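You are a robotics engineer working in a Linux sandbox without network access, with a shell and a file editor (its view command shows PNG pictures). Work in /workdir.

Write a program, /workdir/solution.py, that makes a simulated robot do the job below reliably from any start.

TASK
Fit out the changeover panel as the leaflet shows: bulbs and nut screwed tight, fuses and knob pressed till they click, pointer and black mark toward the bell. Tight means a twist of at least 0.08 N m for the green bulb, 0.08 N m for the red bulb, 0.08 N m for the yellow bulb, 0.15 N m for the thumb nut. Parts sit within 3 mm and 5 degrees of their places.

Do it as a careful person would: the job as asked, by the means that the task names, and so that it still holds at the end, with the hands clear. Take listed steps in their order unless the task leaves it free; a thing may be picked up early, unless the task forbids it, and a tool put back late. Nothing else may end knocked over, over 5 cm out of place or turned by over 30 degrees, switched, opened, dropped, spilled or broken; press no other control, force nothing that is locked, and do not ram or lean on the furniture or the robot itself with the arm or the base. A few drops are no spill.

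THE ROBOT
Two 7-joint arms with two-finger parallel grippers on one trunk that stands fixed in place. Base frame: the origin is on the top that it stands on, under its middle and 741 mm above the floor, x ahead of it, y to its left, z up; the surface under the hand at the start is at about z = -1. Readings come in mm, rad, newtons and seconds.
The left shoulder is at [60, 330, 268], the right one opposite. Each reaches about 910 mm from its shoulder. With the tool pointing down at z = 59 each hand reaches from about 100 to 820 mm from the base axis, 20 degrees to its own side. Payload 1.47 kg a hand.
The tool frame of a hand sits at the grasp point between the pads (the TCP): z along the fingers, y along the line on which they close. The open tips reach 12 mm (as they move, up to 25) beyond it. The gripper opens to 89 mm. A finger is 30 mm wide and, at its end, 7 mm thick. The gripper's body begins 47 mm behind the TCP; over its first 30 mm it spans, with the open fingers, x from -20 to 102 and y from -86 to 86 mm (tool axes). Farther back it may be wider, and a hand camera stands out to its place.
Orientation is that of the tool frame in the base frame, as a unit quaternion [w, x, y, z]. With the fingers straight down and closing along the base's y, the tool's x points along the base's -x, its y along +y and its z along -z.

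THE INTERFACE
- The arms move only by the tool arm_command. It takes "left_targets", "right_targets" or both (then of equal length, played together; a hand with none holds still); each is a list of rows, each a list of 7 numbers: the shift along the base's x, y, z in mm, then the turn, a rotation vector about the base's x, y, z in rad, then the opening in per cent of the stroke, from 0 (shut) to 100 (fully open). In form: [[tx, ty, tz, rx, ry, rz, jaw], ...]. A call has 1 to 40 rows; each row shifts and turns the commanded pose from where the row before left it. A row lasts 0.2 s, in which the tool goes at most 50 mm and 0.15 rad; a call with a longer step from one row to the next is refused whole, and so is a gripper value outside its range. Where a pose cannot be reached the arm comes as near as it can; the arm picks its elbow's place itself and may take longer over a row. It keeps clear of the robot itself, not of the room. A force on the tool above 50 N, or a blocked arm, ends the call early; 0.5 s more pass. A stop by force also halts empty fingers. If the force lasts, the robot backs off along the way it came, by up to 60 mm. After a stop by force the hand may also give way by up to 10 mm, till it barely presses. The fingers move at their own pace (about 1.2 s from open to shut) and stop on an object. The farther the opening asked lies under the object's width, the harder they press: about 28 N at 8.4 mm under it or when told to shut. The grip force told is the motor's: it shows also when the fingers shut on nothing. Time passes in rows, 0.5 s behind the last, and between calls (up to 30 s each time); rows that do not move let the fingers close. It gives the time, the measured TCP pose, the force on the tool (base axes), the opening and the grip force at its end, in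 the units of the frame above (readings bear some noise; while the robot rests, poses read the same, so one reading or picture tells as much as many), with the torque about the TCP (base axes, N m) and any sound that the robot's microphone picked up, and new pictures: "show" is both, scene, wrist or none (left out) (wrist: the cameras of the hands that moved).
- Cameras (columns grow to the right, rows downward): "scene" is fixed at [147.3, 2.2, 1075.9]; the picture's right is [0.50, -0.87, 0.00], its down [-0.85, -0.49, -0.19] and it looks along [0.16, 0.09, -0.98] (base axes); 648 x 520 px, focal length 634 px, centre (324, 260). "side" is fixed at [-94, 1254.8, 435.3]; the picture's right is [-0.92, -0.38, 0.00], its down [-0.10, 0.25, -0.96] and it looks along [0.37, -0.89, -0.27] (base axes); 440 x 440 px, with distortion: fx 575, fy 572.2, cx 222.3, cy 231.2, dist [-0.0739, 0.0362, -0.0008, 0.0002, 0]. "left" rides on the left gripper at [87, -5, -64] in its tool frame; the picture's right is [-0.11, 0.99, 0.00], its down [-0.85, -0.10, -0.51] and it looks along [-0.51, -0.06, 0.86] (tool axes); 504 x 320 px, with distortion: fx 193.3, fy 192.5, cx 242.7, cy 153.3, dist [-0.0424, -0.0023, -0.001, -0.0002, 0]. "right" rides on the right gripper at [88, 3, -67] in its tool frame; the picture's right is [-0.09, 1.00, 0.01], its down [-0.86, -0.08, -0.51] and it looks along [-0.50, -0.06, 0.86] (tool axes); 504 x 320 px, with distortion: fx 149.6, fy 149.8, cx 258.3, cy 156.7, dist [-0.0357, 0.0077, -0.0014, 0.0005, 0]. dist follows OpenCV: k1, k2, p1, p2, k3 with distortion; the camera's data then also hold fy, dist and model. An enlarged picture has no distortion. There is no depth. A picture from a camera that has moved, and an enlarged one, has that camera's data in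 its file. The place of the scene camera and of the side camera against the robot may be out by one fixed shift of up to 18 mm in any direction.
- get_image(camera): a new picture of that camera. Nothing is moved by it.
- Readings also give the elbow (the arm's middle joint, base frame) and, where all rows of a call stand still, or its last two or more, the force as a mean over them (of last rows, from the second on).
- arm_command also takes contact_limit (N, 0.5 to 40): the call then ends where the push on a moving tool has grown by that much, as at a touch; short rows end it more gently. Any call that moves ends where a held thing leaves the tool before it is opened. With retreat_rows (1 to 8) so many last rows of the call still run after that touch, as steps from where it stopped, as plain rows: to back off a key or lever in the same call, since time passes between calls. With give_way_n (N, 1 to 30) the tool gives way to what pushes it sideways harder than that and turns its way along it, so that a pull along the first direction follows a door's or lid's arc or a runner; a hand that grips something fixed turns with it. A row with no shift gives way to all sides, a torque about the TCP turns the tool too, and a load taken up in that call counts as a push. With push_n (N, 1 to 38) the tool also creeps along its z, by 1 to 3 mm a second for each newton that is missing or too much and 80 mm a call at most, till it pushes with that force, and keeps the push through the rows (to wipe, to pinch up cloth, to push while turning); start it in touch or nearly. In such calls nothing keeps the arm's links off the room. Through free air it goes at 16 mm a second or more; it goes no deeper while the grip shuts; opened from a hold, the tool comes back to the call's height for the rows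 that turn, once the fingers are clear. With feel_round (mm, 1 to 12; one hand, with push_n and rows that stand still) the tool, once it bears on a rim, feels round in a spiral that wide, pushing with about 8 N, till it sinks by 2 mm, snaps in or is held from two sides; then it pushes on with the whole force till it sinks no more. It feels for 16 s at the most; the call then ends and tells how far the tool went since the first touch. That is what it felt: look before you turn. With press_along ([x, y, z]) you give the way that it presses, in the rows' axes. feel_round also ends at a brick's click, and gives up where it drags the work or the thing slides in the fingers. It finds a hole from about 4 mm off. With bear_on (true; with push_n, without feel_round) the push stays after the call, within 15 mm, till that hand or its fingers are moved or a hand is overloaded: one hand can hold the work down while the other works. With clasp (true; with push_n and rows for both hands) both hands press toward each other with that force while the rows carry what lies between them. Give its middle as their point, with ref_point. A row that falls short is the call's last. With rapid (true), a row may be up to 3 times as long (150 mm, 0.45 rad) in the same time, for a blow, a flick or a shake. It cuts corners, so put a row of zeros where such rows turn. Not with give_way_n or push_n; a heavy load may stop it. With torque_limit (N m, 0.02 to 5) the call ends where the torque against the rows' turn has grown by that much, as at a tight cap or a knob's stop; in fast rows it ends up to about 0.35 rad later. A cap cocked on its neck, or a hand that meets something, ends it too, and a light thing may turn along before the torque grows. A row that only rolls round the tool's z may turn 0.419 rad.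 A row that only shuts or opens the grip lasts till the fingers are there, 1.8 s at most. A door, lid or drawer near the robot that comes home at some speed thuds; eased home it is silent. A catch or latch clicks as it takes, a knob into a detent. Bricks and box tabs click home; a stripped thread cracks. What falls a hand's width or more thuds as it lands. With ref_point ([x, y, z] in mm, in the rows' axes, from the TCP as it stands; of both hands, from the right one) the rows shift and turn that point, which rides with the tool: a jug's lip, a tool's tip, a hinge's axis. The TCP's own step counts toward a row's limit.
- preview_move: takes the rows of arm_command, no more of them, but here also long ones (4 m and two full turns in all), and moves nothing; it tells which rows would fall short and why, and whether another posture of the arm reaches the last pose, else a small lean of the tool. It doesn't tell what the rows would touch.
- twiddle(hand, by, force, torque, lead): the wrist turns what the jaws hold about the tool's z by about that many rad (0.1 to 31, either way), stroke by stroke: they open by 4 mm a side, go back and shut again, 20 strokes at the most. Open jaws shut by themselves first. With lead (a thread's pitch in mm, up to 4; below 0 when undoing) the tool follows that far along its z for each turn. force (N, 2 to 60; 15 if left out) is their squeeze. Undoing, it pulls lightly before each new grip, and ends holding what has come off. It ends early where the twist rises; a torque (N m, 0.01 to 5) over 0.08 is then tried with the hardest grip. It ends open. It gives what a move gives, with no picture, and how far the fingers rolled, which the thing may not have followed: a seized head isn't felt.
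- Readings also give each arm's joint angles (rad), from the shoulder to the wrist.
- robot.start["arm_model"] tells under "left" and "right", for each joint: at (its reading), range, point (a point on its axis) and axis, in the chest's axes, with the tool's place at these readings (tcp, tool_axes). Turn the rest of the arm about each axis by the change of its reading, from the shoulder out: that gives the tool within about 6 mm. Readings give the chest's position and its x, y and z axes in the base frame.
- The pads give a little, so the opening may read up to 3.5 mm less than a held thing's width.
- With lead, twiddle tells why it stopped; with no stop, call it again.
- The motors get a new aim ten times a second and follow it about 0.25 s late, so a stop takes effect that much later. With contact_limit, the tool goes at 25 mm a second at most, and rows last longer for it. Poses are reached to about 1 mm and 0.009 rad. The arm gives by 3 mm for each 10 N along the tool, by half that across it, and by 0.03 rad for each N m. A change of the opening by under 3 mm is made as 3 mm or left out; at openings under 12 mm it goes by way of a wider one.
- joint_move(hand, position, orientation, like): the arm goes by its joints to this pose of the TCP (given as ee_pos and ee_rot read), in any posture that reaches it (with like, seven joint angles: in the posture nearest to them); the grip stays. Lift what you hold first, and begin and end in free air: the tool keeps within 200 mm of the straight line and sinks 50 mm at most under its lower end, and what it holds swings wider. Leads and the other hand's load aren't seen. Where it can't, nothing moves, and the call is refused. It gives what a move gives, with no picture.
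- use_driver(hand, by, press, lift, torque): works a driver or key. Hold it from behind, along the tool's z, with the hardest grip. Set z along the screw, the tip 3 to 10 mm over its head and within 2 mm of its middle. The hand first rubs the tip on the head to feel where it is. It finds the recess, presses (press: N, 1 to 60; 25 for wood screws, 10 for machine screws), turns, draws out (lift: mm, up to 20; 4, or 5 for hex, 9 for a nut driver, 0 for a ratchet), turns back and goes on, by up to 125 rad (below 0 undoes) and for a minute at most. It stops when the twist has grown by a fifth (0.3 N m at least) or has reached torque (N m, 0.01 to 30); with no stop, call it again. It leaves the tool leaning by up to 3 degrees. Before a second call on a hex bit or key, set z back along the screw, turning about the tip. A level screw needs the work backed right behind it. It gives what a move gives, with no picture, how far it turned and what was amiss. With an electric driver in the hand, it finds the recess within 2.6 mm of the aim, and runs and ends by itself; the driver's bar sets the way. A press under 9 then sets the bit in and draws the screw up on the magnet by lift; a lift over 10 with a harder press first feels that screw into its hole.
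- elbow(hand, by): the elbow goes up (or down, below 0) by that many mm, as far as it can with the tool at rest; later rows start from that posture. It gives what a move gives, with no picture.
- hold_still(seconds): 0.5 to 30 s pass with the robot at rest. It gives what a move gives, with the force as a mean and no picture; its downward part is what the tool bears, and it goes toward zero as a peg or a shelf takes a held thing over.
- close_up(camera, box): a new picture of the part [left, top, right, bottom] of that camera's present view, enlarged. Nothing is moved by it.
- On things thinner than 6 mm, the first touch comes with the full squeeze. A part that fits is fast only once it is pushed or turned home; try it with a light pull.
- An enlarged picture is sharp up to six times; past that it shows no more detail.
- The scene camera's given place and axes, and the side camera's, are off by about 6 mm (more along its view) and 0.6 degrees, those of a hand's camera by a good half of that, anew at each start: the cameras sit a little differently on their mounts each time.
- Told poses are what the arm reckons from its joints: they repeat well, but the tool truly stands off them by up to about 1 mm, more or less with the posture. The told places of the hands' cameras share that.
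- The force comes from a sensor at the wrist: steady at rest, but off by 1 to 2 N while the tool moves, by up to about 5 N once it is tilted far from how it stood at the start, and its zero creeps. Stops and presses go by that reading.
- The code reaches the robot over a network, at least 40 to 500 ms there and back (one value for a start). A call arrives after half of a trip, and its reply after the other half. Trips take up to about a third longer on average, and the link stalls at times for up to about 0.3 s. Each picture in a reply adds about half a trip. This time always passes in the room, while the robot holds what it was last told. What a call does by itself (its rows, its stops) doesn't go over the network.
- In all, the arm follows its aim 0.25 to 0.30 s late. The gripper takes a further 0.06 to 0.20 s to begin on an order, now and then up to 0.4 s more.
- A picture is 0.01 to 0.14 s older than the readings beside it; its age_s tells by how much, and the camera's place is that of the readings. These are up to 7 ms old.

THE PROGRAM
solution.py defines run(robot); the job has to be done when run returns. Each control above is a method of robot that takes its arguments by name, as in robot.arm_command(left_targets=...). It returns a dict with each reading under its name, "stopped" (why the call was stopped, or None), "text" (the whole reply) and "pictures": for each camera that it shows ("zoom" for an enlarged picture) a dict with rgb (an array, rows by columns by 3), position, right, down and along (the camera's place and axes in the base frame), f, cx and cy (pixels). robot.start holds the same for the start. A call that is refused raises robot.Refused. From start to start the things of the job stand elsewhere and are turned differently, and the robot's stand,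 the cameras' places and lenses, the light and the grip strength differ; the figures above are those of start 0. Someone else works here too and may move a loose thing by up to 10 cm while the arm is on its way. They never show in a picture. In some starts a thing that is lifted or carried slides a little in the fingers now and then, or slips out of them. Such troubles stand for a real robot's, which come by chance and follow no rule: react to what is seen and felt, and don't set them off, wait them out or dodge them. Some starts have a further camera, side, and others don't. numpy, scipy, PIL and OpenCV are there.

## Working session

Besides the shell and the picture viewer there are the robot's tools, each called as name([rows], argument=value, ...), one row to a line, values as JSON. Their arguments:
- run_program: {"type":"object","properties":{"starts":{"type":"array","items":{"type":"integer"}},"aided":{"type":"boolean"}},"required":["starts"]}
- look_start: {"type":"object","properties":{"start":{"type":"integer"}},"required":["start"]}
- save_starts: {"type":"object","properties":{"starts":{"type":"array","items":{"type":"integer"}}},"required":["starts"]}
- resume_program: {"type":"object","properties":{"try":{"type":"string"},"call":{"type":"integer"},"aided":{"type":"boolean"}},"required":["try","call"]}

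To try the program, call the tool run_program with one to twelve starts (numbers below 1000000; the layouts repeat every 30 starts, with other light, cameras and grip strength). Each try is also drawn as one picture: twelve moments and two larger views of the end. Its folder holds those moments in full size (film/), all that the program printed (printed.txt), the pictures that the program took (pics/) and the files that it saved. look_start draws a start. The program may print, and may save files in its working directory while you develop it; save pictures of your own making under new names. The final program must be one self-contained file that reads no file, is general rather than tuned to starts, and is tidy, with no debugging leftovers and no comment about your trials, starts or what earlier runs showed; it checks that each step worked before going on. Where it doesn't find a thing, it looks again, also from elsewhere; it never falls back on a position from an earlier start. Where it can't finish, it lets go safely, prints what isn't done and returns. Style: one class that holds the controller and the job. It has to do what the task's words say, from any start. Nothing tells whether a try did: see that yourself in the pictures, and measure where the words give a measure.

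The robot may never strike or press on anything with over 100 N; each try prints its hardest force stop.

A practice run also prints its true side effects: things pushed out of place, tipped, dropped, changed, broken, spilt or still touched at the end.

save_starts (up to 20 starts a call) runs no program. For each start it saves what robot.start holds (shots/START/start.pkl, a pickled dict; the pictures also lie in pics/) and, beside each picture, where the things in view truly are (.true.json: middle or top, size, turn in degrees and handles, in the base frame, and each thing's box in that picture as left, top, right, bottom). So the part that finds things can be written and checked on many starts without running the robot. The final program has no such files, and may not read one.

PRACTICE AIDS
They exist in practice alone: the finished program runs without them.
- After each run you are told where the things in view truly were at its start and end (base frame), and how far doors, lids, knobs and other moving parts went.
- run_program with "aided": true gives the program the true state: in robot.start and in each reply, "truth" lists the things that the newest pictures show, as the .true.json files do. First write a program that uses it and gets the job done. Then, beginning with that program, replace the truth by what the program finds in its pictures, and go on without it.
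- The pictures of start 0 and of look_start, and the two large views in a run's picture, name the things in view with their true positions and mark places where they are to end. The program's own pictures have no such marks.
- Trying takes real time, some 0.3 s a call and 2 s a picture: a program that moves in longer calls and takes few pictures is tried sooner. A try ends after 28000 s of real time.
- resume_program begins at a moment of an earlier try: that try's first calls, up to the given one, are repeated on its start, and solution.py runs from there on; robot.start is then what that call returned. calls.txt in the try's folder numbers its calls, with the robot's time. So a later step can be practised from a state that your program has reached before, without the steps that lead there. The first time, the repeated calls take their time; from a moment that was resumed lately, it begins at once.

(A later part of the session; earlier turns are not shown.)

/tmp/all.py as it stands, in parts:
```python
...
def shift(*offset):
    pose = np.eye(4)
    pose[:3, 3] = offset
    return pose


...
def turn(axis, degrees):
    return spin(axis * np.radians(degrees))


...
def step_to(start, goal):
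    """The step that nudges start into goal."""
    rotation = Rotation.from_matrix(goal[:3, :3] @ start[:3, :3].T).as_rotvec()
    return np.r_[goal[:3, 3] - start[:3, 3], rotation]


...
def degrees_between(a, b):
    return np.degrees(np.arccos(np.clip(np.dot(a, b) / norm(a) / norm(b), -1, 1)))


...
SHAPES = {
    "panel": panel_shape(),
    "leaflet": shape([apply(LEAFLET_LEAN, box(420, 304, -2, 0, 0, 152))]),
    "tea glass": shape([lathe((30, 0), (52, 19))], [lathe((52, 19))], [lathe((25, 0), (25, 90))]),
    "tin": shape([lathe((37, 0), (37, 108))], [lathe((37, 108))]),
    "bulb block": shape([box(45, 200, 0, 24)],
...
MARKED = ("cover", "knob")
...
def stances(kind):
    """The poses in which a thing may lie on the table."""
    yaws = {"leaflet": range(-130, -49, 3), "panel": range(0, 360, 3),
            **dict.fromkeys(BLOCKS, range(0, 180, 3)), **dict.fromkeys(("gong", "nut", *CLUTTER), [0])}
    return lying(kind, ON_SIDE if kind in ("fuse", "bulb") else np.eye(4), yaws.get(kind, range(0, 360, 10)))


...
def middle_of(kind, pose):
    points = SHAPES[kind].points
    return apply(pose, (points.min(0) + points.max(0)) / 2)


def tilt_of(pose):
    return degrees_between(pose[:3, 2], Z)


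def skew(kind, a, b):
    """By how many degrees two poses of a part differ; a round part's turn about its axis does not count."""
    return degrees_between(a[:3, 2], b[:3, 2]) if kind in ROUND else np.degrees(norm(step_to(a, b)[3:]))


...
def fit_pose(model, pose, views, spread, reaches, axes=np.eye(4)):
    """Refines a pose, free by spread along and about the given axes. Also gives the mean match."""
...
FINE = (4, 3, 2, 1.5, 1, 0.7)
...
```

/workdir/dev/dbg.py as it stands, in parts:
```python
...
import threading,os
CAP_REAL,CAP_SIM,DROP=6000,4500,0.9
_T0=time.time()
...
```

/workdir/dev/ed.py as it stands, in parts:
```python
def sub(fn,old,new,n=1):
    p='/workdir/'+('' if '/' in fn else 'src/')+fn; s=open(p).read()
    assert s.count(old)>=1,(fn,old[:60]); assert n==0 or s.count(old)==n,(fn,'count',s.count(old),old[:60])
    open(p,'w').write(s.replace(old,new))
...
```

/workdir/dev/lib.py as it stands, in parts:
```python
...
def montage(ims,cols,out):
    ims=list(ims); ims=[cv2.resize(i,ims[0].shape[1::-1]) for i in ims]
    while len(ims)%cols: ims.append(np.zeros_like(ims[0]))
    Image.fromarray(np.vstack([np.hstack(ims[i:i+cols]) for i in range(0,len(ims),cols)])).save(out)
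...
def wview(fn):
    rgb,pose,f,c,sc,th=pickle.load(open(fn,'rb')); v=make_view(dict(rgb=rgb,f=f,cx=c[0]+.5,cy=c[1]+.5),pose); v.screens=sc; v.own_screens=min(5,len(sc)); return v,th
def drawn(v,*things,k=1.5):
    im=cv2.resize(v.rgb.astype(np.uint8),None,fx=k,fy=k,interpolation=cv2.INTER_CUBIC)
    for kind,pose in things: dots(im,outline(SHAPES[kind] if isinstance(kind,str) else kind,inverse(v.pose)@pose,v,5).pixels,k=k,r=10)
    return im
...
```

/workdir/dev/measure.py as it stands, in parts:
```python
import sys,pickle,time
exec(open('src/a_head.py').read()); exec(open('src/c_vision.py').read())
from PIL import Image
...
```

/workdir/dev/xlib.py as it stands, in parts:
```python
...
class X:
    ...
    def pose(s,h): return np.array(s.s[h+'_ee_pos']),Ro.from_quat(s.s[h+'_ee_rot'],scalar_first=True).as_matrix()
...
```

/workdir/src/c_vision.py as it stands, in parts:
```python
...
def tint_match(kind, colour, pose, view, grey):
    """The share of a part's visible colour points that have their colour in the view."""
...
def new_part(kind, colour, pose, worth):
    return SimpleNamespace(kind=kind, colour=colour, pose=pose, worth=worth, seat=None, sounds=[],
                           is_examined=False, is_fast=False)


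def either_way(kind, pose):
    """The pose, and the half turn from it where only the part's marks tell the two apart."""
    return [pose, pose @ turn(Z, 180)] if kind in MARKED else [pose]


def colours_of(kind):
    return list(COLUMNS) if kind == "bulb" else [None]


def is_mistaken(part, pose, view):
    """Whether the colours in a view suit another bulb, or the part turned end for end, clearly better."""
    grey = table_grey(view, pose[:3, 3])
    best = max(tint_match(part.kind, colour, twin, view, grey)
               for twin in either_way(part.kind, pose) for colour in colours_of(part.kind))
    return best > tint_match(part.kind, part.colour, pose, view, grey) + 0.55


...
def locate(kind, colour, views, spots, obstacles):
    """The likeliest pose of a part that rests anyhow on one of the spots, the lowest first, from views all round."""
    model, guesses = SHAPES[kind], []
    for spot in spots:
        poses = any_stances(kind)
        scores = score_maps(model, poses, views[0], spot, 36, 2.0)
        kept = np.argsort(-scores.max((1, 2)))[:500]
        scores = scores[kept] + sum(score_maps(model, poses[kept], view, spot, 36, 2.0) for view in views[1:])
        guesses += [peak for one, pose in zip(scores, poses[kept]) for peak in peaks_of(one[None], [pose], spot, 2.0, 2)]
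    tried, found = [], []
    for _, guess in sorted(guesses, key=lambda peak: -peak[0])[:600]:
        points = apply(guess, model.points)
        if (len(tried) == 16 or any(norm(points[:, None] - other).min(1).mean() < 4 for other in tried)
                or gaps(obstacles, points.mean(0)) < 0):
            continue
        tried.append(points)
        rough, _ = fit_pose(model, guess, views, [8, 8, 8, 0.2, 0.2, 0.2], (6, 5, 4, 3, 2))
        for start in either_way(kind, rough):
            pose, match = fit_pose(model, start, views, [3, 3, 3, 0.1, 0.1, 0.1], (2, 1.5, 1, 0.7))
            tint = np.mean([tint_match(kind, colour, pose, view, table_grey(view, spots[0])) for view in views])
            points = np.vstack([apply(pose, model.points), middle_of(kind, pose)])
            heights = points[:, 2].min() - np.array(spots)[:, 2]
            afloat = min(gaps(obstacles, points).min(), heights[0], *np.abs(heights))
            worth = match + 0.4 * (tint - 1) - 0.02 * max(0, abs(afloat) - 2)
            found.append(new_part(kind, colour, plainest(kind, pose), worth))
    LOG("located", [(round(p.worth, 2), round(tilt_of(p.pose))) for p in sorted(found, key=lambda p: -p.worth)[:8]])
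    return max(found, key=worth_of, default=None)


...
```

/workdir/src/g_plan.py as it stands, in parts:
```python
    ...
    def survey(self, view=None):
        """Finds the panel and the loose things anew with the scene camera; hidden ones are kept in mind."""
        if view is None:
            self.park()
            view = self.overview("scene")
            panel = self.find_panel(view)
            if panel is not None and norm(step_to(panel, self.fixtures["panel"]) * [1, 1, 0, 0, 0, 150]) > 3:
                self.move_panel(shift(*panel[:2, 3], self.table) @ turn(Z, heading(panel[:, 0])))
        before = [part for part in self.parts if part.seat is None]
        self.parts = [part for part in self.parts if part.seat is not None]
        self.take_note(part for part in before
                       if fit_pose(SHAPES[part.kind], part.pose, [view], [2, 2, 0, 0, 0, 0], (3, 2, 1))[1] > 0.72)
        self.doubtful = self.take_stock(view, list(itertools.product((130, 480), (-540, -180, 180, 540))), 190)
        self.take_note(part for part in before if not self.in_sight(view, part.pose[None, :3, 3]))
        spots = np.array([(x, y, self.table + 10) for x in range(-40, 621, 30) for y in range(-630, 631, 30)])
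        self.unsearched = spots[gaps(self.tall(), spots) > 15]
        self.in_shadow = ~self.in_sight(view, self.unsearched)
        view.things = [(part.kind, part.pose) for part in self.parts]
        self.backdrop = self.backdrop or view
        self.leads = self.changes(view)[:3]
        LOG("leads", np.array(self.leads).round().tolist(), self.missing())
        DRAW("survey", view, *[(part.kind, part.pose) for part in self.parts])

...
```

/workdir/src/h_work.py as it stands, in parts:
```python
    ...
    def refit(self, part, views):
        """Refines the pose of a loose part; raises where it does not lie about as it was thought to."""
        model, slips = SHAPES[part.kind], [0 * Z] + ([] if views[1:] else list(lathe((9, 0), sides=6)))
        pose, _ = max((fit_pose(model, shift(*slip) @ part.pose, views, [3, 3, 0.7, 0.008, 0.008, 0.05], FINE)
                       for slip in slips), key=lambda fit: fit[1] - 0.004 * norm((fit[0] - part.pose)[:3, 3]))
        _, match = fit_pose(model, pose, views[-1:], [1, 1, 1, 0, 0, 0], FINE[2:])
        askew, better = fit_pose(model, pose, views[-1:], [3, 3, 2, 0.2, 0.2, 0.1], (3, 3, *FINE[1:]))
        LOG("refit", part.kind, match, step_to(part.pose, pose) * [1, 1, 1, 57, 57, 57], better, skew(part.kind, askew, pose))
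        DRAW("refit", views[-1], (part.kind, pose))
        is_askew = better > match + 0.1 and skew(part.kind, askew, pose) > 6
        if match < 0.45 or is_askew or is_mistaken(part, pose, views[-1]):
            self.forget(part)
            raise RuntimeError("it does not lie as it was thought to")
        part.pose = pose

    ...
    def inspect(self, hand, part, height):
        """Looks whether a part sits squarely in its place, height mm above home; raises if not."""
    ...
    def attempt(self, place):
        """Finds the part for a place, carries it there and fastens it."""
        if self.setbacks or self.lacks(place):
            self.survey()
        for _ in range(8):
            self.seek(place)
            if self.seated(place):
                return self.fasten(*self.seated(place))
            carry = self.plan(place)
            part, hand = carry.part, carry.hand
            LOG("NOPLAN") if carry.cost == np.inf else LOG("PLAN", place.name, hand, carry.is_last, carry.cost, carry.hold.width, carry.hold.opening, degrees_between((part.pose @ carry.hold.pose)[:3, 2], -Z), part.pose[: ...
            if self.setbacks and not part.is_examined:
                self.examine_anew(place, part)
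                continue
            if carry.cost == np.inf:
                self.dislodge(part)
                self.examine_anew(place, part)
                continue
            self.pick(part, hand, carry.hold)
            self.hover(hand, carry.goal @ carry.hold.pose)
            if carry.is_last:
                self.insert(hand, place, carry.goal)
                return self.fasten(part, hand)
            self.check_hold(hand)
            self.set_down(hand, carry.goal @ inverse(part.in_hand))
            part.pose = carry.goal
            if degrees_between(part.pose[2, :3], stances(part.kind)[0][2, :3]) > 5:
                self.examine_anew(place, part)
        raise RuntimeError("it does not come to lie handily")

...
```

```bash
cd /workdir && cat > /tmp/t3.py <<'E'
exec(open('/workdir/dev/lib.py').read())
A=[wview(f) for f in sorted(glob.glob('/workdir/runs/039_start38/w0393_examine?.pkl'))]
B=[wview(f) for f in sorted(glob.glob('/workdir/runs/039_start38/w0569_examine?.pkl'))]
pa,pb=A[0][1][0][1],B[0][1][0][1]; VA=[a[0] for a in A]; VB=[b[0] for b in B]; M=SHAPES['knob']
print(step_to(pa,pb)*[1,1,1,57,57,57])
for V in (VA,VB):
    for p in (pa,pb):
        q,m=fit_pose(M,p,V,[3,3,3,.1,.1,.1],(2,1.5,1,.7)); print(m,step_to(pb,q)*[1,1,1,57,57,57],[round(fit_pose(M,q,[v],[1,1,1,0,0,0],(1,.7))[1],2) for v in V])
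q,m=fit_pose(M,pb,VA,[3,3,3,.1,.1,.1],(2,1.5,1,.7))
def br(v): v.rgb=np.clip(v.rgb*2.5,0,255); return v
montage([drawn(br(v),('knob',q),k=1) for v in VA]+[drawn(br(v),('knob',pb),k=1) for v in VB],3,'/tmp/a.png')
E
python3 /tmp/t3.py; cat src/f_look.py
```

```text
[-0.47 -0.64  2.16 -0.31  1.35  0.09]
0.557976257477645 [ 0.5   0.65 -2.21  0.84 -0.85 -0.16] [0.87, 0.8, 0.58]
0.7067528455926367 [ 0.23 -0.09 -0.36  0.77  0.45  0.5 ] [0.86, 0.82, 0.61]
0.7868478901261456 [-0.    0.    0.   -0.08 -0.07 -0.  ] [0.86, 0.75, 0.84]
0.78914407840086 [-0.01  0.01  0.01 -0.09 -0.08 -0.01] [0.86, 0.75, 0.84]
    # ------------------------------------------------------------ looking

    def camera(self, name):
        return self.carrier(name) @ self.mounts[name]

    def screens(self, camera):
        solids = hand_screens(self.width(camera)) if camera in HANDS else []
        return [apply(inverse(self.mounts[camera]), solid) for solid in solids]

    def look(self, camera, points, margin=10.0):
        """An enlarged view that takes in the points and margin mm around them."""
        lens, pose = self.lenses[camera], self.camera(camera)
        size = np.array(lens["rgb"].shape[1::-1])
        local = apply(inverse(pose), np.atleast_2d(points))
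        depth = np.maximum(local[:, 2:], 20.0)
        pixels = [lens["cx"], lens["cy"]] + lens["f"] * local[:, :2] / depth
        low, high = (pixels - margin * lens["f"] / depth).min(0), (pixels + margin * lens["f"] / depth).max(0)
        half = size / 2 * np.clip(((high - low) / size).max(), 1 / 6, 1)
        middle = np.clip((low + high) / 2, half, size - half)
        frame = np.rint(np.r_[middle - half, middle + half]).astype(int).tolist()
        picture = self.robot.close_up(camera=camera, box=frame)["pictures"]["zoom"]
        return make_view(picture, pose, self.screens(camera))

    def overview(self, camera):
        """A camera's whole view in fine detail, blended from nine enlarged pictures."""
        lens, zoom = self.lenses[camera], 2.6
        size = np.array(lens["rgb"].shape[1::-1])
        whole = {"f": zoom * lens["f"], "cx": zoom * lens["cx"], "cy": zoom * lens["cy"]}
        total = 0
        for corner in itertools.product((0, 0.5, 1), repeat=2):
            low = np.array(corner) * size * (1 - 1 / zoom)
            frame = np.rint(np.r_[low, low + size / zoom]).astype(int).tolist()
            tile = self.robot.close_up(camera=camera, box=frame)["pictures"]["zoom"]
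            scale = whole["f"] / tile["f"]
            offset = [whole[key] - 0.5 - scale * (tile[key] - 0.5) for key in ("cx", "cy")]
            fade = np.outer(*(np.bartlett(count + 2)[1:-1] for count in tile["rgb"].shape[:2]))
            layers = np.dstack([tile["rgb"] * fade[..., None], fade]).astype(np.float32)
            total = total + cv2.warpAffine(layers, np.c_[scale * np.eye(2), offset],
                                           tuple((zoom * size).astype(int)))
        whole["rgb"] = total[..., :3] / (total[..., 3:] + 1e-9)
        return make_view(whole, self.camera(camera), self.screens(camera))

    def viewpoints(self, hand, target, distance, tilts):
        """Tool poses from which the hand's camera faces the target, with their postures and costs."""
        mount = self.mounts[hand]
        aim = shift(*-apply(mount, [0, -0.15 * distance, distance]))
        poses = np.array([shift(*target) @ turn(Z, yaw) @ turn(Y, tilt) @ DOWN @ aim
                          for tilt in tilts for yaw in range(0, 360, 20)])
        postures, costs = self.postures(hand, poses, STROKE)
        costs += 3 * (gaps(self.tall(), np.linspace(target, (poses @ mount)[:, :3, 3], 16)[3:]).min(0) < 20)
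        return poses, postures, np.where(self.hand_room(poses, STROKE, self.obstacles()) > 30, costs, np.inf)

    def views_around(self, hand, target, distance, margin, count):
        """Views of a target from a hand's camera, each from the side that differs most from those before."""
        poses, postures, costs = self.viewpoints(hand, target, distance, (-10, 15, 45))
        costs += min(self.setbacks, 3) * self.chance.uniform(0, 0.3, len(costs))
        eyes = (poses @ self.mounts[hand])[:, :3, 3]
        novelty = 1.6 - np.abs(poses[:, 2, 0] - 0.3)
        views = []
        self.set_jaws(hand, STROKE)
        for _ in range(count + 4):
            choice = np.argmax(3 * novelty - costs - 0.1 * norm(postures - self.joints(hand)))
            if len(views) < count and costs[choice] < np.inf and self.travel(hand, postures[choice]):
                turns = np.array([norm(step_to(pose, poses[choice])[3:]) for pose in poses])
                change = np.minimum(turns, 1.6) / 2 + norm(eyes - eyes[choice]) / distance
                novelty = np.minimum(novelty, change) if views else change
                views.append(self.look(hand, target, margin))
            costs[choice] = np.inf
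        return views

    def screened(self, view, subject=None):
        """The view, told that the panel and the parts, all but its subject, may stand in its way."""
        things = [(part.kind, part.pose) for part in self.parts if part is not subject]
        things += [("panel", self.fixtures["panel"])] * (subject != "panel")
        view = copy.copy(view)
        view.screens = view.screens + [hull_planes(apply(inverse(view.pose) @ pose, solid))
                                       for kind, pose in things for solid in SHAPES[kind].solids]
        return view

    def find_panel(self, view, spot=(340, 0), radius=380):
        """Seeks the panel within radius of a spot on the table; gives its pose, or None."""
        for _, pose in search(SHAPES["panel"], stances("panel"), view, np.r_[spot, self.table], radius, 4, 3):
            pose, match = fit_pose(SHAPES["panel"], pose, [view], [20, 20, 25, 0.012, 0.012, 0.1],
                                   (12, 12, 8, 6, 4, 3, 2, 1.5, 1))
            LOG("calib", match, pose[:3, 3], heading(pose[:, 0]))
            if match > 0.62:
                return pose
        return None

    def seek_panel(self):
        """Seeks the panel from high up with the hands' cameras; gives its pose."""
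        for y, hand in itertools.product((0, 150, -150), HANDS):
            for view in self.views_around(hand, np.array([330, y, self.table]), 380, 300, 1):
                pose = self.find_panel(view)
                if pose is not None:
                    return pose
        raise RuntimeError("it is nowhere to be seen")

    def find_tall(self, kind, view, spot, extent, step):
        """Notes where a tall thing stands, if the view shows it within extent (x and y) of a spot."""
        spots = spot + np.mgrid[-extent[0]:extent[0] + 1:step, -extent[1]:extent[1] + 1:step, :1].reshape(3, -1).T
        found = [hit for one in spots for hit in search(SHAPES[kind], stances(kind), view, one, 0.7 * step, 4)]
        score, pose = max(found, key=lambda hit: hit[0])
        pose, match = fit_pose(SHAPES[kind], pose, [view], [20, 20, 0, 0, 0, 0.1], (12, 8, 6, 4, 3, 2))
        LOG("tall", kind, score, match, pose[:3, 3], heading(pose[:, 0]))
        DRAW("tall", view, (kind, pose))
        if score + match > 0.8:
            self.fixtures[kind] = pose

    def find_leaflet(self, view):
        self.find_tall("leaflet", view, np.array([630, 0, self.table]), (50, 400), 100)

    def find_clutter(self, view):
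        """Finds what stands on either side of the leaflet, with a hand's camera where the view fails."""
        leaflet = self.fixtures.get("leaflet", shift(640, 0, self.table) @ turn(Z, -90))
        for kind, hand in zip(CLUTTER, HANDS):
            spot = apply(leaflet, [-500 * self.arms[hand].side, 40, 0])
            self.find_tall(kind, view, spot, (150, 150), 50)
            if kind not in self.fixtures:
                for nearer in self.views_around(hand, spot, 420, 200, 1):
                    self.find_tall(kind, nearer, spot, (150, 150), 25)

    def calibrate(self):
        """Finds the panel's pose, the table's height and how the hands' cameras truly sit."""
        model, shots = SHAPES["panel"], []
        for hand in HANDS:
            for view in self.views_around(hand, middle_of("panel", self.fixtures["panel"]), 270, 105, 4):
                panel = self.find_panel(view, self.fixtures["panel"][:2, 3], 120)
                if panel is not None:
                    self.fixtures["panel"] = panel
                    shots.append((hand, view.pose @ inverse(self.mounts[hand]), view))
        if any(sum(shot[0] == hand for shot in shots) < 2 for hand in HANDS):
            raise RuntimeError("the hands' cameras do not find the panel")
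        panel = self.fixtures["panel"]
        panel = shift(*panel[:3, 3]) @ turn(Z, heading(panel[:, 0]))

        def unpack(steps):
            steps = steps.reshape(-1, 6)
            mounts = {hand: nudged(self.mounts[hand], step) for hand, step in zip(HANDS, steps[1:])}
            return nudged(panel, steps[0]), mounts, steps[3:]

        def sightings(steps):
            pose, mounts, play = unpack(steps)
            return [(model, inverse(nudged(tool, step) @ mounts[hand]) @ pose, view)
                    for (hand, tool, view), step in zip(shots, play)]

        spread = [8, 8, 8, 0, 0, 0.02] + ([4] * 3 + [0.008] * 3) * 2 + ([0.3] * 3 + [0.001] * 3) * len(shots)
        steps, matches = adjust(sightings, spread, (8, 6, 4, 3, 2, 1.5, 1, 1, 0.7))
        LOG("calibrated", steps.reshape(-1, 6) * [1, 1, 1, 1e3, 1e3, 1e3], np.array(matches))
        if np.mean(matches) < 0.6:
            raise RuntimeError("the views of the panel disagree")
        self.fixtures["panel"], mounts, _ = unpack(steps)
        self.table = self.fixtures["panel"][2, 3]
        self.mounts.update(mounts)
```

View /tmp/a.png

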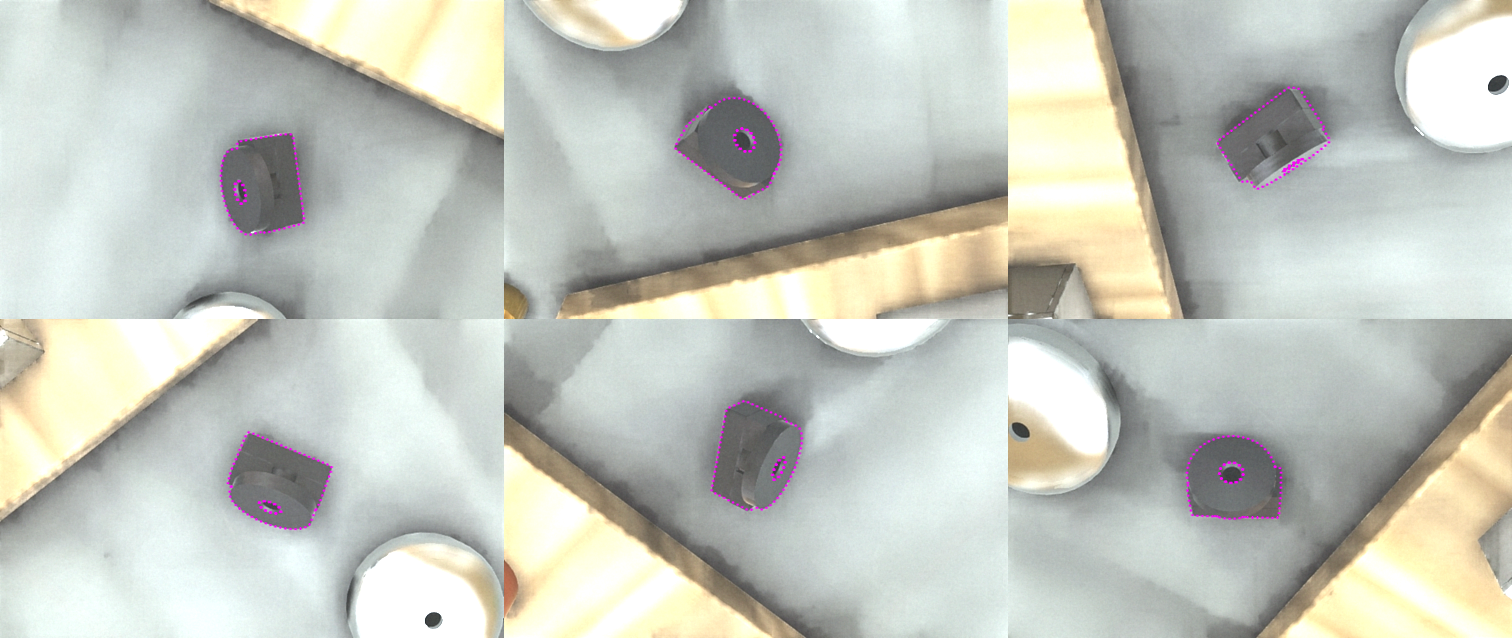

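```bash
cd /workdir && cat dev/ed.py && cat > /tmp/e1.py <<'E'
exec(open('/workdir/dev/ed.py').read())
sub('c_vision.py','''def colours_of(kind):''','''def lookalikes(kind, pose):
    """The poses in which a part has the same outline; the cover has it upside down, too."""
    flipped = [pose @ shift(*2 * middle_of(kind, np.eye(4))) @ turn(X, 180)] * (kind == "cover")
    return [twin for one in (pose, *flipped) for twin in either_way(kind, one)]


def colours_of(kind):''')
sub('c_vision.py','''    return best > tint_match(part.kind, part.colour, pose, view, grey) + 0.55''','''    return best > 2 * tint_match(part.kind, part.colour, pose, view, grey) + 0.3''')
sub('c_vision.py','''        for start in either_way(kind, rough):''','''        for start in lookalikes(kind, rough):''')
sub('c_vision.py','''worth = match + 0.4 * (tint - 1) - 0.02''','''worth = match + (0.05 if kind == "cover" else 0.4) * (tint - 1) - 0.02''')
sub('h_work.py','''        askew, better = fit_pose(model, pose, views[-1:], [3, 3, 2, 0.2, 0.2, 0.1], (3, 3, *FINE[1:]))
''','''        askew, better = max((fit_pose(model, start, views[-1:], [3, 3, 2, 0.2, 0.2, 0.1], (3, 3, *FINE[1:]))
                             for start in lookalikes(part.kind, pose)), key=lambda fit: fit[1])
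''')
sub('h_work.py','''            if degrees_between(part.pose[2, :3], stances(part.kind)[0][2, :3]) > 5:''','''            if part.is_examined or degrees_between(part.pose[2, :3], stances(part.kind)[0][2, :3]) > 5:''')
E
python3 /tmp/e1.py; cat > /tmp/t4.py <<'E'
exec(open('/workdir/dev/lib.py').read())
n=0
for fn in sorted(glob.glob('/workdir/runs/03[3-9]_start*/w*refit.pkl')+glob.glob('/workdir/runs/03[3-9]_start*/w*inspect.pkl')):
    th=pickle.load(open(fn,'rb'))[-1]; kind,pose=th[0]
    if kind not in MARKED: continue
    v,_=wview(fn); M=SHAPES[kind]; n+=1
    mis=is_mistaken(new_part(kind,None,pose,1),pose,v)
    m=fit_pose(M,pose,[v],[1,1,1,0,0,0],FINE[2:])[1]
    a,b=max((fit_pose(M,s,[v],[3,3,2,.2,.2,.1],(3,3,*FINE[1:])) for s in lookalikes(kind,pose)),key=lambda f:f[1])
    if mis or (b>m+.05 and skew(kind,a,pose)>6): print(fn[14:],kind,round(tilt_of(pose)),mis,round(m,2),round(b,2),round(skew(kind,a,pose)))
print(n)
E
python3 /tmp/t4.py
```

```text
def sub(fn,old,new,n=1):
    p='/workdir/'+('' if '/' in fn else 'src/')+fn; s=open(p).read()
    assert s.count(old)>=1,(fn,old[:60]); assert n==0 or s.count(old)==n,(fn,'count',s.count(old),old[:60])
    open(p,'w').write(s.replace(old,new))
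def redef(fn,name,new):
    "replace a function or method (up to the next blank line followed by a line of <= its indentation)"
    import re
    p='/workdir/'+('' if '/' in fn else 'src/')+fn; L=open(p).read().split('\n')
    i=[k for k,l in enumerate(L) if re.match(r'(    )?def '+name+r'\(',l)]; assert len(i)==1,(name,i); i=i[0]
    ind=len(L[i])-len(L[i].lstrip()); j=i+1
    while j<len(L) and (not L[j].strip() or len(L[j])-len(L[j].lstrip())>ind): j+=1
    if new:
        while not L[j-1].strip(): j-=1
    L[i:j]=new.strip('\n').split('\n') if new else []
    open(p,'w').write('\n'.join(L))
036_start9/w0373_refit.pkl knob 177 False 0.44 0.69 18
039_start10/w0357_refit.pkl cover 0 False 0.77 0.97 180
039_start10/w0360_refit.pkl cover 0 False 0.8 0.95 180
039_start10/w0406_refit.pkl cover 0 False 0.78 0.96 180
039_start10/w0409_refit.pkl cover 0 False 0.73 0.88 180
039_start10/w0457_refit.pkl cover 0 False 0.73 0.88 180
039_start10/w0506_refit.pkl cover 1 False 0.75 0.93 180
039_start10/w0509_refit.pkl cover 1 False 0.78 0.95 180
039_start10/w0555_refit.pkl cover 0 False 0.79 0.96 180
039_start10/w0558_refit.pkl cover 0 False 0.78 0.93 180
039_start35/w0578_refit.pkl knob 0 False 0.07 0.14 177
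267
```

```bash
cd /workdir && cat > /tmp/e2.py <<'E'
exec(open('/workdir/dev/ed.py').read())
sub('g_plan.py','''        self.parts = [part for part in self.parts if part.seat is not None]
''','''        self.parts = [part for part in self.parts if part.seat is not None]
        for part in before:
            part.is_examined = False
''')
sub('dev/dbg.py','6000,4500,0.9','4000,3000,0')
E
python3 /tmp/e2.py; ./build.sh dev/dbg.py dev/main.py; cat src/a_head.py src/d_arm.py
```

```text
"""Fits out the changeover panel with two arms, in the order of its leaflet.

Lengths are in mm, angles in rad unless a name says degrees, and a pose is a 4 x 4 matrix.
The functions model the kit, the cameras and the arms; the class Fitter does the job.
"""
import contextlib
import copy
import itertools
import re
from types import SimpleNamespace

import cv2
import numpy as np
from scipy import ndimage
from scipy.sparse.csgraph import dijkstra
from scipy.spatial import ConvexHull
from scipy.spatial.transform import Rotation

# ---------------------------------------------------------------- poses

X, Y, Z = np.eye(3)
DOWN = np.diag([-1.0, 1.0, -1.0, 1.0])


def shift(*offset):
    pose = np.eye(4)
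    pose[:3, 3] = offset
    return pose


def spin(vector):
    pose = np.eye(4)
    pose[:3, :3] = cv2.Rodrigues(np.array(vector, float))[0]
    return pose


def turn(axis, degrees):
    return spin(axis * np.radians(degrees))


def inverse(pose):
    back = np.eye(4)
    back[:3, :3] = pose[:3, :3].T
    back[:3, 3] = -pose[:3, :3].T @ pose[:3, 3]
    return back


def apply(pose, points):
    return np.asarray(points, float) @ pose[:3, :3].T + pose[:3, 3]


def nudged(pose, step):
    """The pose shifted by step[:3] and turned about its own origin by step[3:], in outer axes."""
    moved = spin(step[3:6]) @ pose
    moved[:3, 3] = pose[:3, 3] + step[:3]
    return moved


def step_to(start, goal):
    """The step that nudges start into goal."""
    rotation = Rotation.from_matrix(goal[:3, :3] @ start[:3, :3].T).as_rotvec()
    return np.r_[goal[:3, 3] - start[:3, 3], rotation]


def norm(vectors):
    return np.linalg.norm(vectors, axis=-1)


def heading(vector):
    return np.degrees(np.arctan2(vector[1], vector[0]))


def degrees_between(a, b):
    return np.degrees(np.arccos(np.clip(np.dot(a, b) / norm(a) / norm(b), -1, 1)))


def raised(pose, height):
    return shift(0, 0, height) @ pose


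# ---------------------------------------------------------------- shapes

def box(width, length, bottom, top, x=0.0, y=0.0, rounding=0.0):
    """Corner points of a box, or of a flat rectangle where bottom and top agree."""
    half = np.array([width, length, top - bottom]) / 2
    signs = np.array(list(itertools.product((-1, 1), repeat=3)))
    bulges = np.array(list(itertools.product((0, 1), repeat=3))[1:], float)
    bulges *= rounding / norm(bulges)[:, None]
    points = (signs[:, None] * (half - rounding + bulges)).reshape(-1, 3)
    return (points if rounding else points[::len(bulges)]) + [x, y, (top + bottom) / 2]


def lathe(*profile, x=0.0, y=0.0, sides=32):
    """Points of a round body from its (radius, height) pairs; one pair makes a flat disc."""
    angles = np.arange(sides) * 2 * np.pi / sides
    return np.vstack([np.c_[x + r * np.cos(angles), y + r * np.sin(angles), np.full(sides, z)]
                      for r, z in profile])


def hull_planes(points):
    """Rows [normal, offset] of a convex body's faces; a point inside gives values below zero."""
    return np.unique(ConvexHull(points).equations.round(3), axis=0)


def shape(solids, marks=(), hidden=(), is_black=False):
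    """A model made of convex solids, flat marks on them, and solids that only hide things."""
    pieces = [*solids, *marks]
    ends = np.cumsum([len(piece) for piece in pieces])
    return SimpleNamespace(points=np.vstack(pieces), spans=list(zip([0, *ends], ends)),
                           solids=[*solids, *hidden], is_black=is_black,
                           hulls=[hull_planes(solid) for solid in (*solids, *hidden)])


# ---------------------------------------------------------------- arms and hands

STROKE = 88.8
# Balls that fill the right arm's links, which the left arm mirrors:
# (joints before the link, x, y, z from the shoulder at zero angles, radius).
LINK_BALLS = np.array([
    (0, 0, 0, -230, 50), (0, 0, 0, -175, 48), (0, 0, 0, -120, 48), (1, 0, 0, -60, 50),
    (1, 0, 0, 0, 52), (1, 0, 40, 0, 50),
    (2, 0, 80, 0, 50), (2, 0, 80, 55, 45), (2, 0, 50, 110, 48), (2, 0, 0, 135, 48), (2, 0, 0, 185, 46),
    (3, 15, 0, 240, 48), (3, 52, 0, 293, 50), (3, 52, -35, 293, 46),
    (4, 52, -75, 293, 44), (4, 20, -80, 330, 40), (4, -20, -65, 370, 46), (4, -25, 0, 385, 48),
    (4, -25, 0, 435, 44),
    (5, -25, -5, 485, 46), (5, -25, -50, 530, 38), (5, -25, -68, 585, 36), (5, -25, -62, 635, 42),
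    (6, -25, -15, 635, 44), (6, -25, 30, 635, 44), (6, -63, 0, 635, 44), (6, -101, 0, 625, 46),
    (6, -101, 0, 665, 44), (6, -101, 0, 710, 44)], float)


def tip_reach(opening):
    """How far the fingertips stand beyond the TCP; their links swing them forward as they shut."""
    return np.sqrt(55.0 ** 2 - (35.5 - (STROKE - opening) / 2) ** 2) - 30.0


def make_arm(model, chest):
    """An arm's joint axes and tool pose at zero angles, in the base frame."""
    tool = shift(*model["tcp"])
    tool[:3, :3] = Rotation.from_matrix(np.transpose(model["tool_axes"])).as_matrix()
    axes = np.array(model["axis"]) @ chest[:3, :3].T
    arm = SimpleNamespace(axes=axes / norm(axes)[:, None], points=apply(chest, model["point"]),
                          tool=chest @ tool, limits=np.array(model["range"]).T)
    links = link_poses(arm, -np.array([model["at"]]))[0]
    arm.axes = np.einsum("kij,kj->ki", links[:7, :3, :3], arm.axes)
    arm.points = np.array([apply(link, point) for link, point in zip(links, arm.points)])
    arm.tool = links[7] @ arm.tool
    arm.shoulder = arm.points[1]
    arm.side = np.sign(arm.shoulder[1])
    arm.balls = arm.shoulder + LINK_BALLS[:, 1:4] * [1, -arm.side, 1]
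    return arm


def link_poses(arm, angles):
    """For each row of joint angles, how each of the eight links has moved from zero angles."""
    poses = np.tile(np.eye(4), (len(angles), 8, 1, 1))
    for joint, (axis, point) in enumerate(zip(arm.axes, arm.points)):
        cross = np.cross(np.eye(3), axis)
        angle = angles[:, joint, None, None]
        move = poses[:, 0].copy()
        move[:, :3, :3] += np.sin(angle) * cross + (1 - np.cos(angle)) * (cross @ cross)
        move[:, :3, 3] = point - move[:, :3, :3] @ point
        poses[:, joint + 1] = poses[:, joint] @ move
    return poses


def tool_poses(arm, angles):
    return link_poses(arm, np.atleast_2d(angles))[:, 7] @ arm.tool


def link_centres(arm, angles):
    links = link_poses(arm, np.atleast_2d(angles))[:, LINK_BALLS[:, 0].astype(int)]
    return np.einsum("nbij,bj->nbi", links[..., :3, :3], arm.balls) + links[..., :3, 3]


def solve_joints(arm, goals, seeds, rounds=30):
    """Joint angles near the seeds that put the tool at the goal poses, and which of them do."""
    angles = np.array(seeds, float)
    ease = np.array([1, 1, 0.3, 1, 1, 1, 1])
    for _ in range(rounds):
        links = link_poses(arm, angles)
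        tool = links[:, 7] @ arm.tool
        twist = Rotation.from_matrix(goals[:, :3, :3] @ tool[:, :3, :3].transpose(0, 2, 1)).as_rotvec()
        error = np.c_[(goals[:, :3, 3] - tool[:, :3, 3]) / 300, twist]
        axes = np.einsum("nkij,kj->nki", links[:, :7, :3, :3], arm.axes)
        pivots = np.einsum("nkij,kj->nki", links[:, :7, :3, :3], arm.points) + links[:, :7, :3, 3]
        rates = np.concatenate([np.cross(axes, tool[:, None, :3, 3] - pivots) / 300, axes], 2)
        eased = rates * ease[:, None]
        step = (eased @ np.linalg.solve(rates.transpose(0, 2, 1) @ eased + 0.002 * np.eye(6),
                                        error[..., None]))[..., 0]
        angles += step * np.minimum(1, 0.4 / (np.abs(step).max(1, keepdims=True) + 1e-9))
        angles[:, :6] = np.clip(angles[:, :6], arm.limits[0, :6] + 0.08, arm.limits[1, :6] - 0.08)
    angles[:, 6] = (angles[:, 6] + np.pi) % (2 * np.pi) - np.pi
    return angles, (norm(error) < 0.002) & (np.abs(angles[:, 6]) < arm.limits[1, 6] - 0.15)


def seed_joints(arm, goals, swing):
    """Postures to start solving from: toward the wrist's goal, the elbow swung outward."""
    wrist = goals[:, :3, 3] - 247 * goals[:, :3, 2] - arm.shoulder
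    seeds = np.tile([0, 0, -swing, 2.3, 0, 1.0, 0], (len(goals), 1))
    seeds[:, 0] = -arm.side * np.arctan2(wrist[:, 1], wrist[:, 0]) + swing
    seeds[:, 1] = (norm(wrist[:, :2]) - 480) / 280
    return seeds


def straight_legs(arm, start, goal):
    """Postures up to the goal, so close together that the tool swings and sinks little between them."""
    track = tool_poses(arm, np.linspace(start, goal, 21))[:, :3, 3]
    swing = norm(track - np.linspace(track[0], track[-1], 21)).max()
    if swing < 120 and track[:, 2].min() > min(track[0, 2], track[-1, 2]) - 25:
        return [goal]
    return straight_legs(arm, start, (start + goal) / 2) + straight_legs(arm, (start + goal) / 2, goal)


def shortest_way(arm, postures, is_free, climb):
    """The shortest chain of free legs from the first posture to the second, where height counts climb times."""
    tools = tool_poses(arm, postures)[:, :3, 3] * [1, 1, climb]
    lengths = 1 + norm(postures[:, None] - postures) + norm(tools[:, None] - tools) / 150
    is_open = {}
    for _ in range(800):
        onward, chain = dijkstra(lengths, indices=1, return_predecessors=True)[1], [0]
        while onward[chain[-1]] > 0:
            chain.append(onward[chain[-1]])
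        for a, b in zip(chain, chain[1:]):
            if (a, b) not in is_open:
                count = 3 + int(np.abs(postures[b] - postures[a]).max() / 0.03)
                is_open[a, b] = is_free(np.linspace(postures[a], postures[b], count)).all()
            if not is_open[a, b]:
                lengths[a, b] = lengths[b, a] = np.inf
                break
        else:
            return list(postures[chain]) if chain[1:] else []
    return []


def hand_balls(opening):
    """Balls (x, y, z, radius in the tool frame) that fill a hand; all but the fingers' are generous."""
    tip, gap = tip_reach(opening), opening / 2
    finger = [(x, gap + y, tip, 0) for x in (-15, 15) for y in (0, 6)]
    finger += [(x, gap + 3.5, tip - z, 3.5) for x in (-11.5, -4, 4, 11.5) for z in (3.5, 10)]
    finger += [(x, gap + 5.5, tip - z, 6) for x in (-9, 0, 9) for z in (18, 28)]
    finger += [(x, gap + 10, tip - 43, 11) for x in (-6, 6)]
    finger += [(0, gap + 22, tip - 57, 17), (0, gap + 28, tip - 74, 19)]
    side = np.array(finger + [(0, 30, -66, 25), (0, 22, -95, 34), (0, 14, -130, 43), (-52, 12, -110, 28)])
    middle = [(0, 0, -66, 24), (0, 0, -170, 50), (96, 0, -74, 25), (70, 0, -97, 15), (50, 0, -115, 15)]
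    return np.vstack([side, side * [1, -1, 1, 1], middle])


def hand_screens(opening):
    """Convex solids (tool frame) of a hand that its own camera cannot see through."""
    tip, gap = tip_reach(opening), opening / 2
    pad = box(32, 8, tip - 40, tip + 1, 0, gap + 4.6)
    link = np.vstack([box(20, 12, tip - 10, tip - 10, 0, gap + 7), box(34, 24, tip - 40, tip - 40, 0, gap + 13),
                      box(36, gap + 32, tip - 80, tip - 62, 0, gap / 2 + 28)])
    return [pad, pad * [1, -1, 1], link, link * [1, -1, 1], box(50, 108, -150, -44)]


def pinches(way, attitude):
    """Tool poses of one attitude that pinch a grip's face, in the grip's frame, and the cost of each."""
    face = way.face @ attitude[:3, :3]
    aside, deep = (grid.reshape(-1, 1) for grid in np.mgrid[-12:12.1:1.5, 4:34:1.0])
    across, tip = face[:, 0].mean() + aside, face[:, 2].min() + deep

    def inside(points):
        return np.minimum(15 - np.abs(points[:, 0] - across), tip - points[:, 2])

    firmness = np.clip(inside(face) / 4, 0, 1).mean(1)
    usable = (firmness > 0.05) & (tip[:, 0] < face[:, 2].max() + 8)
    if way.avoid is not None:
        usable &= inside(way.avoid @ attitude[:3, :3]).max(1) < -1.2
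    poses = np.tile(attitude, (len(tip), 1, 1))
    poses[:, :3, 3] = apply(attitude, np.c_[across, 0 * tip, tip - tip_reach(way.width)])
    return poses[usable], way.cost + 0.01 * np.abs(aside[usable, 0]) - 0.6 * np.log(firmness[usable])


# ---------------------------------------------------------------- obstacles

def obstacle(pose, points):
    """The upright box around points, or the cylinder where they are a round body."""
    low, high = points.min(0), points.max(0)
    half = (high - low) / 2
    is_round = norm((points - low - half)[:, :2]).max() < 1.01 * half[:2].min()
    return inverse(pose @ shift(*(low + half))), half, is_round


def gaps(obstacles, points, far=150):
    """Distance from each point to the nearest obstacle, up to far; below zero inside one."""
    nearest = np.full(points.shape[:-1], float(far))
    flat = points.reshape(-1, 3)
    middle = flat.mean(0)
    extent = norm(flat - middle).max()
    for into, half, is_round in obstacles:
        if norm(np.maximum(np.abs(apply(into, middle)) - half, 0)) > extent + far:
            continue
        local = apply(into, points)
        over = np.abs(local) - half
        if is_round:
            over[..., 0], over[..., 1] = norm(local[..., :2]) - half[0], -1e3
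        nearest = np.minimum(nearest, norm(np.maximum(over, 0)) + np.minimum(over.max(-1), 0))
    return nearest


def carried(poses, points):
    """The points (rows) as each of the poses places them."""
    return np.einsum("nij,bj->nbi", poses[:, :3, :3], points[:, :3]) + poses[:, None, :3, 3]


FEET = np.array([(60, 330, 0), (60, -330, 0)])
TRUNK = [obstacle(np.eye(4), lathe((53, 0), (53, 80))),
         obstacle(np.eye(4), box(194, 60, 75, 110, -12)),
         obstacle(shift(0, 0, 100) @ turn(Y, -14), box(60, 50, 0, 660)),
         obstacle(np.eye(4), box(170, 200, 700, 870, -120)),
         *(obstacle(shift(*foot), lathe((65, -15), (65, 22))) for foot in FEET)]


def guard_room(poses, opening):
    """How much nearer to an arm's foot the robot would let the hand come, at each pose."""
    tip, gap = tip_reach(opening), opening / 2
    side = np.array([(7, gap + 2, tip - 11, 23), (-9, gap + 2, tip - 9, 20), (0, gap + 27, tip - 69, 23),
                     (0, 49, -48, 25), (-42, 11, -89, 24), (101, 8, -77, 16), (0, 14, -130, 40), (0, 0, -175, 45)])
    hand = np.vstack([side, side * [1, -1, 1, 1]])
    foot = np.array([(17, 0, 63, 60), (-28, 0, 65, 61), (15, 0, 135, 50), (-9, 0, 142, 57), (7, 0, 189, 54)])
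    spans = norm(carried(poses, hand)[:, :, None, None] - FEET[:, None] - foot[:, :3])
    return ((spans - foot[:, 3]).min((2, 3)) - hand[:, 3]).min(1)


def beside_foot(poses):
    """Which poses lie close to the foot of an arm or of the mast."""
    return norm(poses[..., None, :2, 3] - np.vstack([FEET, 0 * Z])[:, :2]).min(-1) < 150


def above(poses, height):
    """Tool poses lifted by height; beside a foot they also draw back the way that the hand leans."""
    lifted = raised(poses, height)
    lifted[..., :2, 3] -= height * beside_foot(poses)[..., None] * poses[..., :2, 2]
    return lifted


def guard_cost(poses, opening):
    """Grows steeply as the way down to each pose nears what the robot allows beside an arm's foot."""
    room = np.min([guard_room(above(poses, height), opening) for height in (0, 20, 50)], 0)
    return 4 * np.exp(-room / 3)
```

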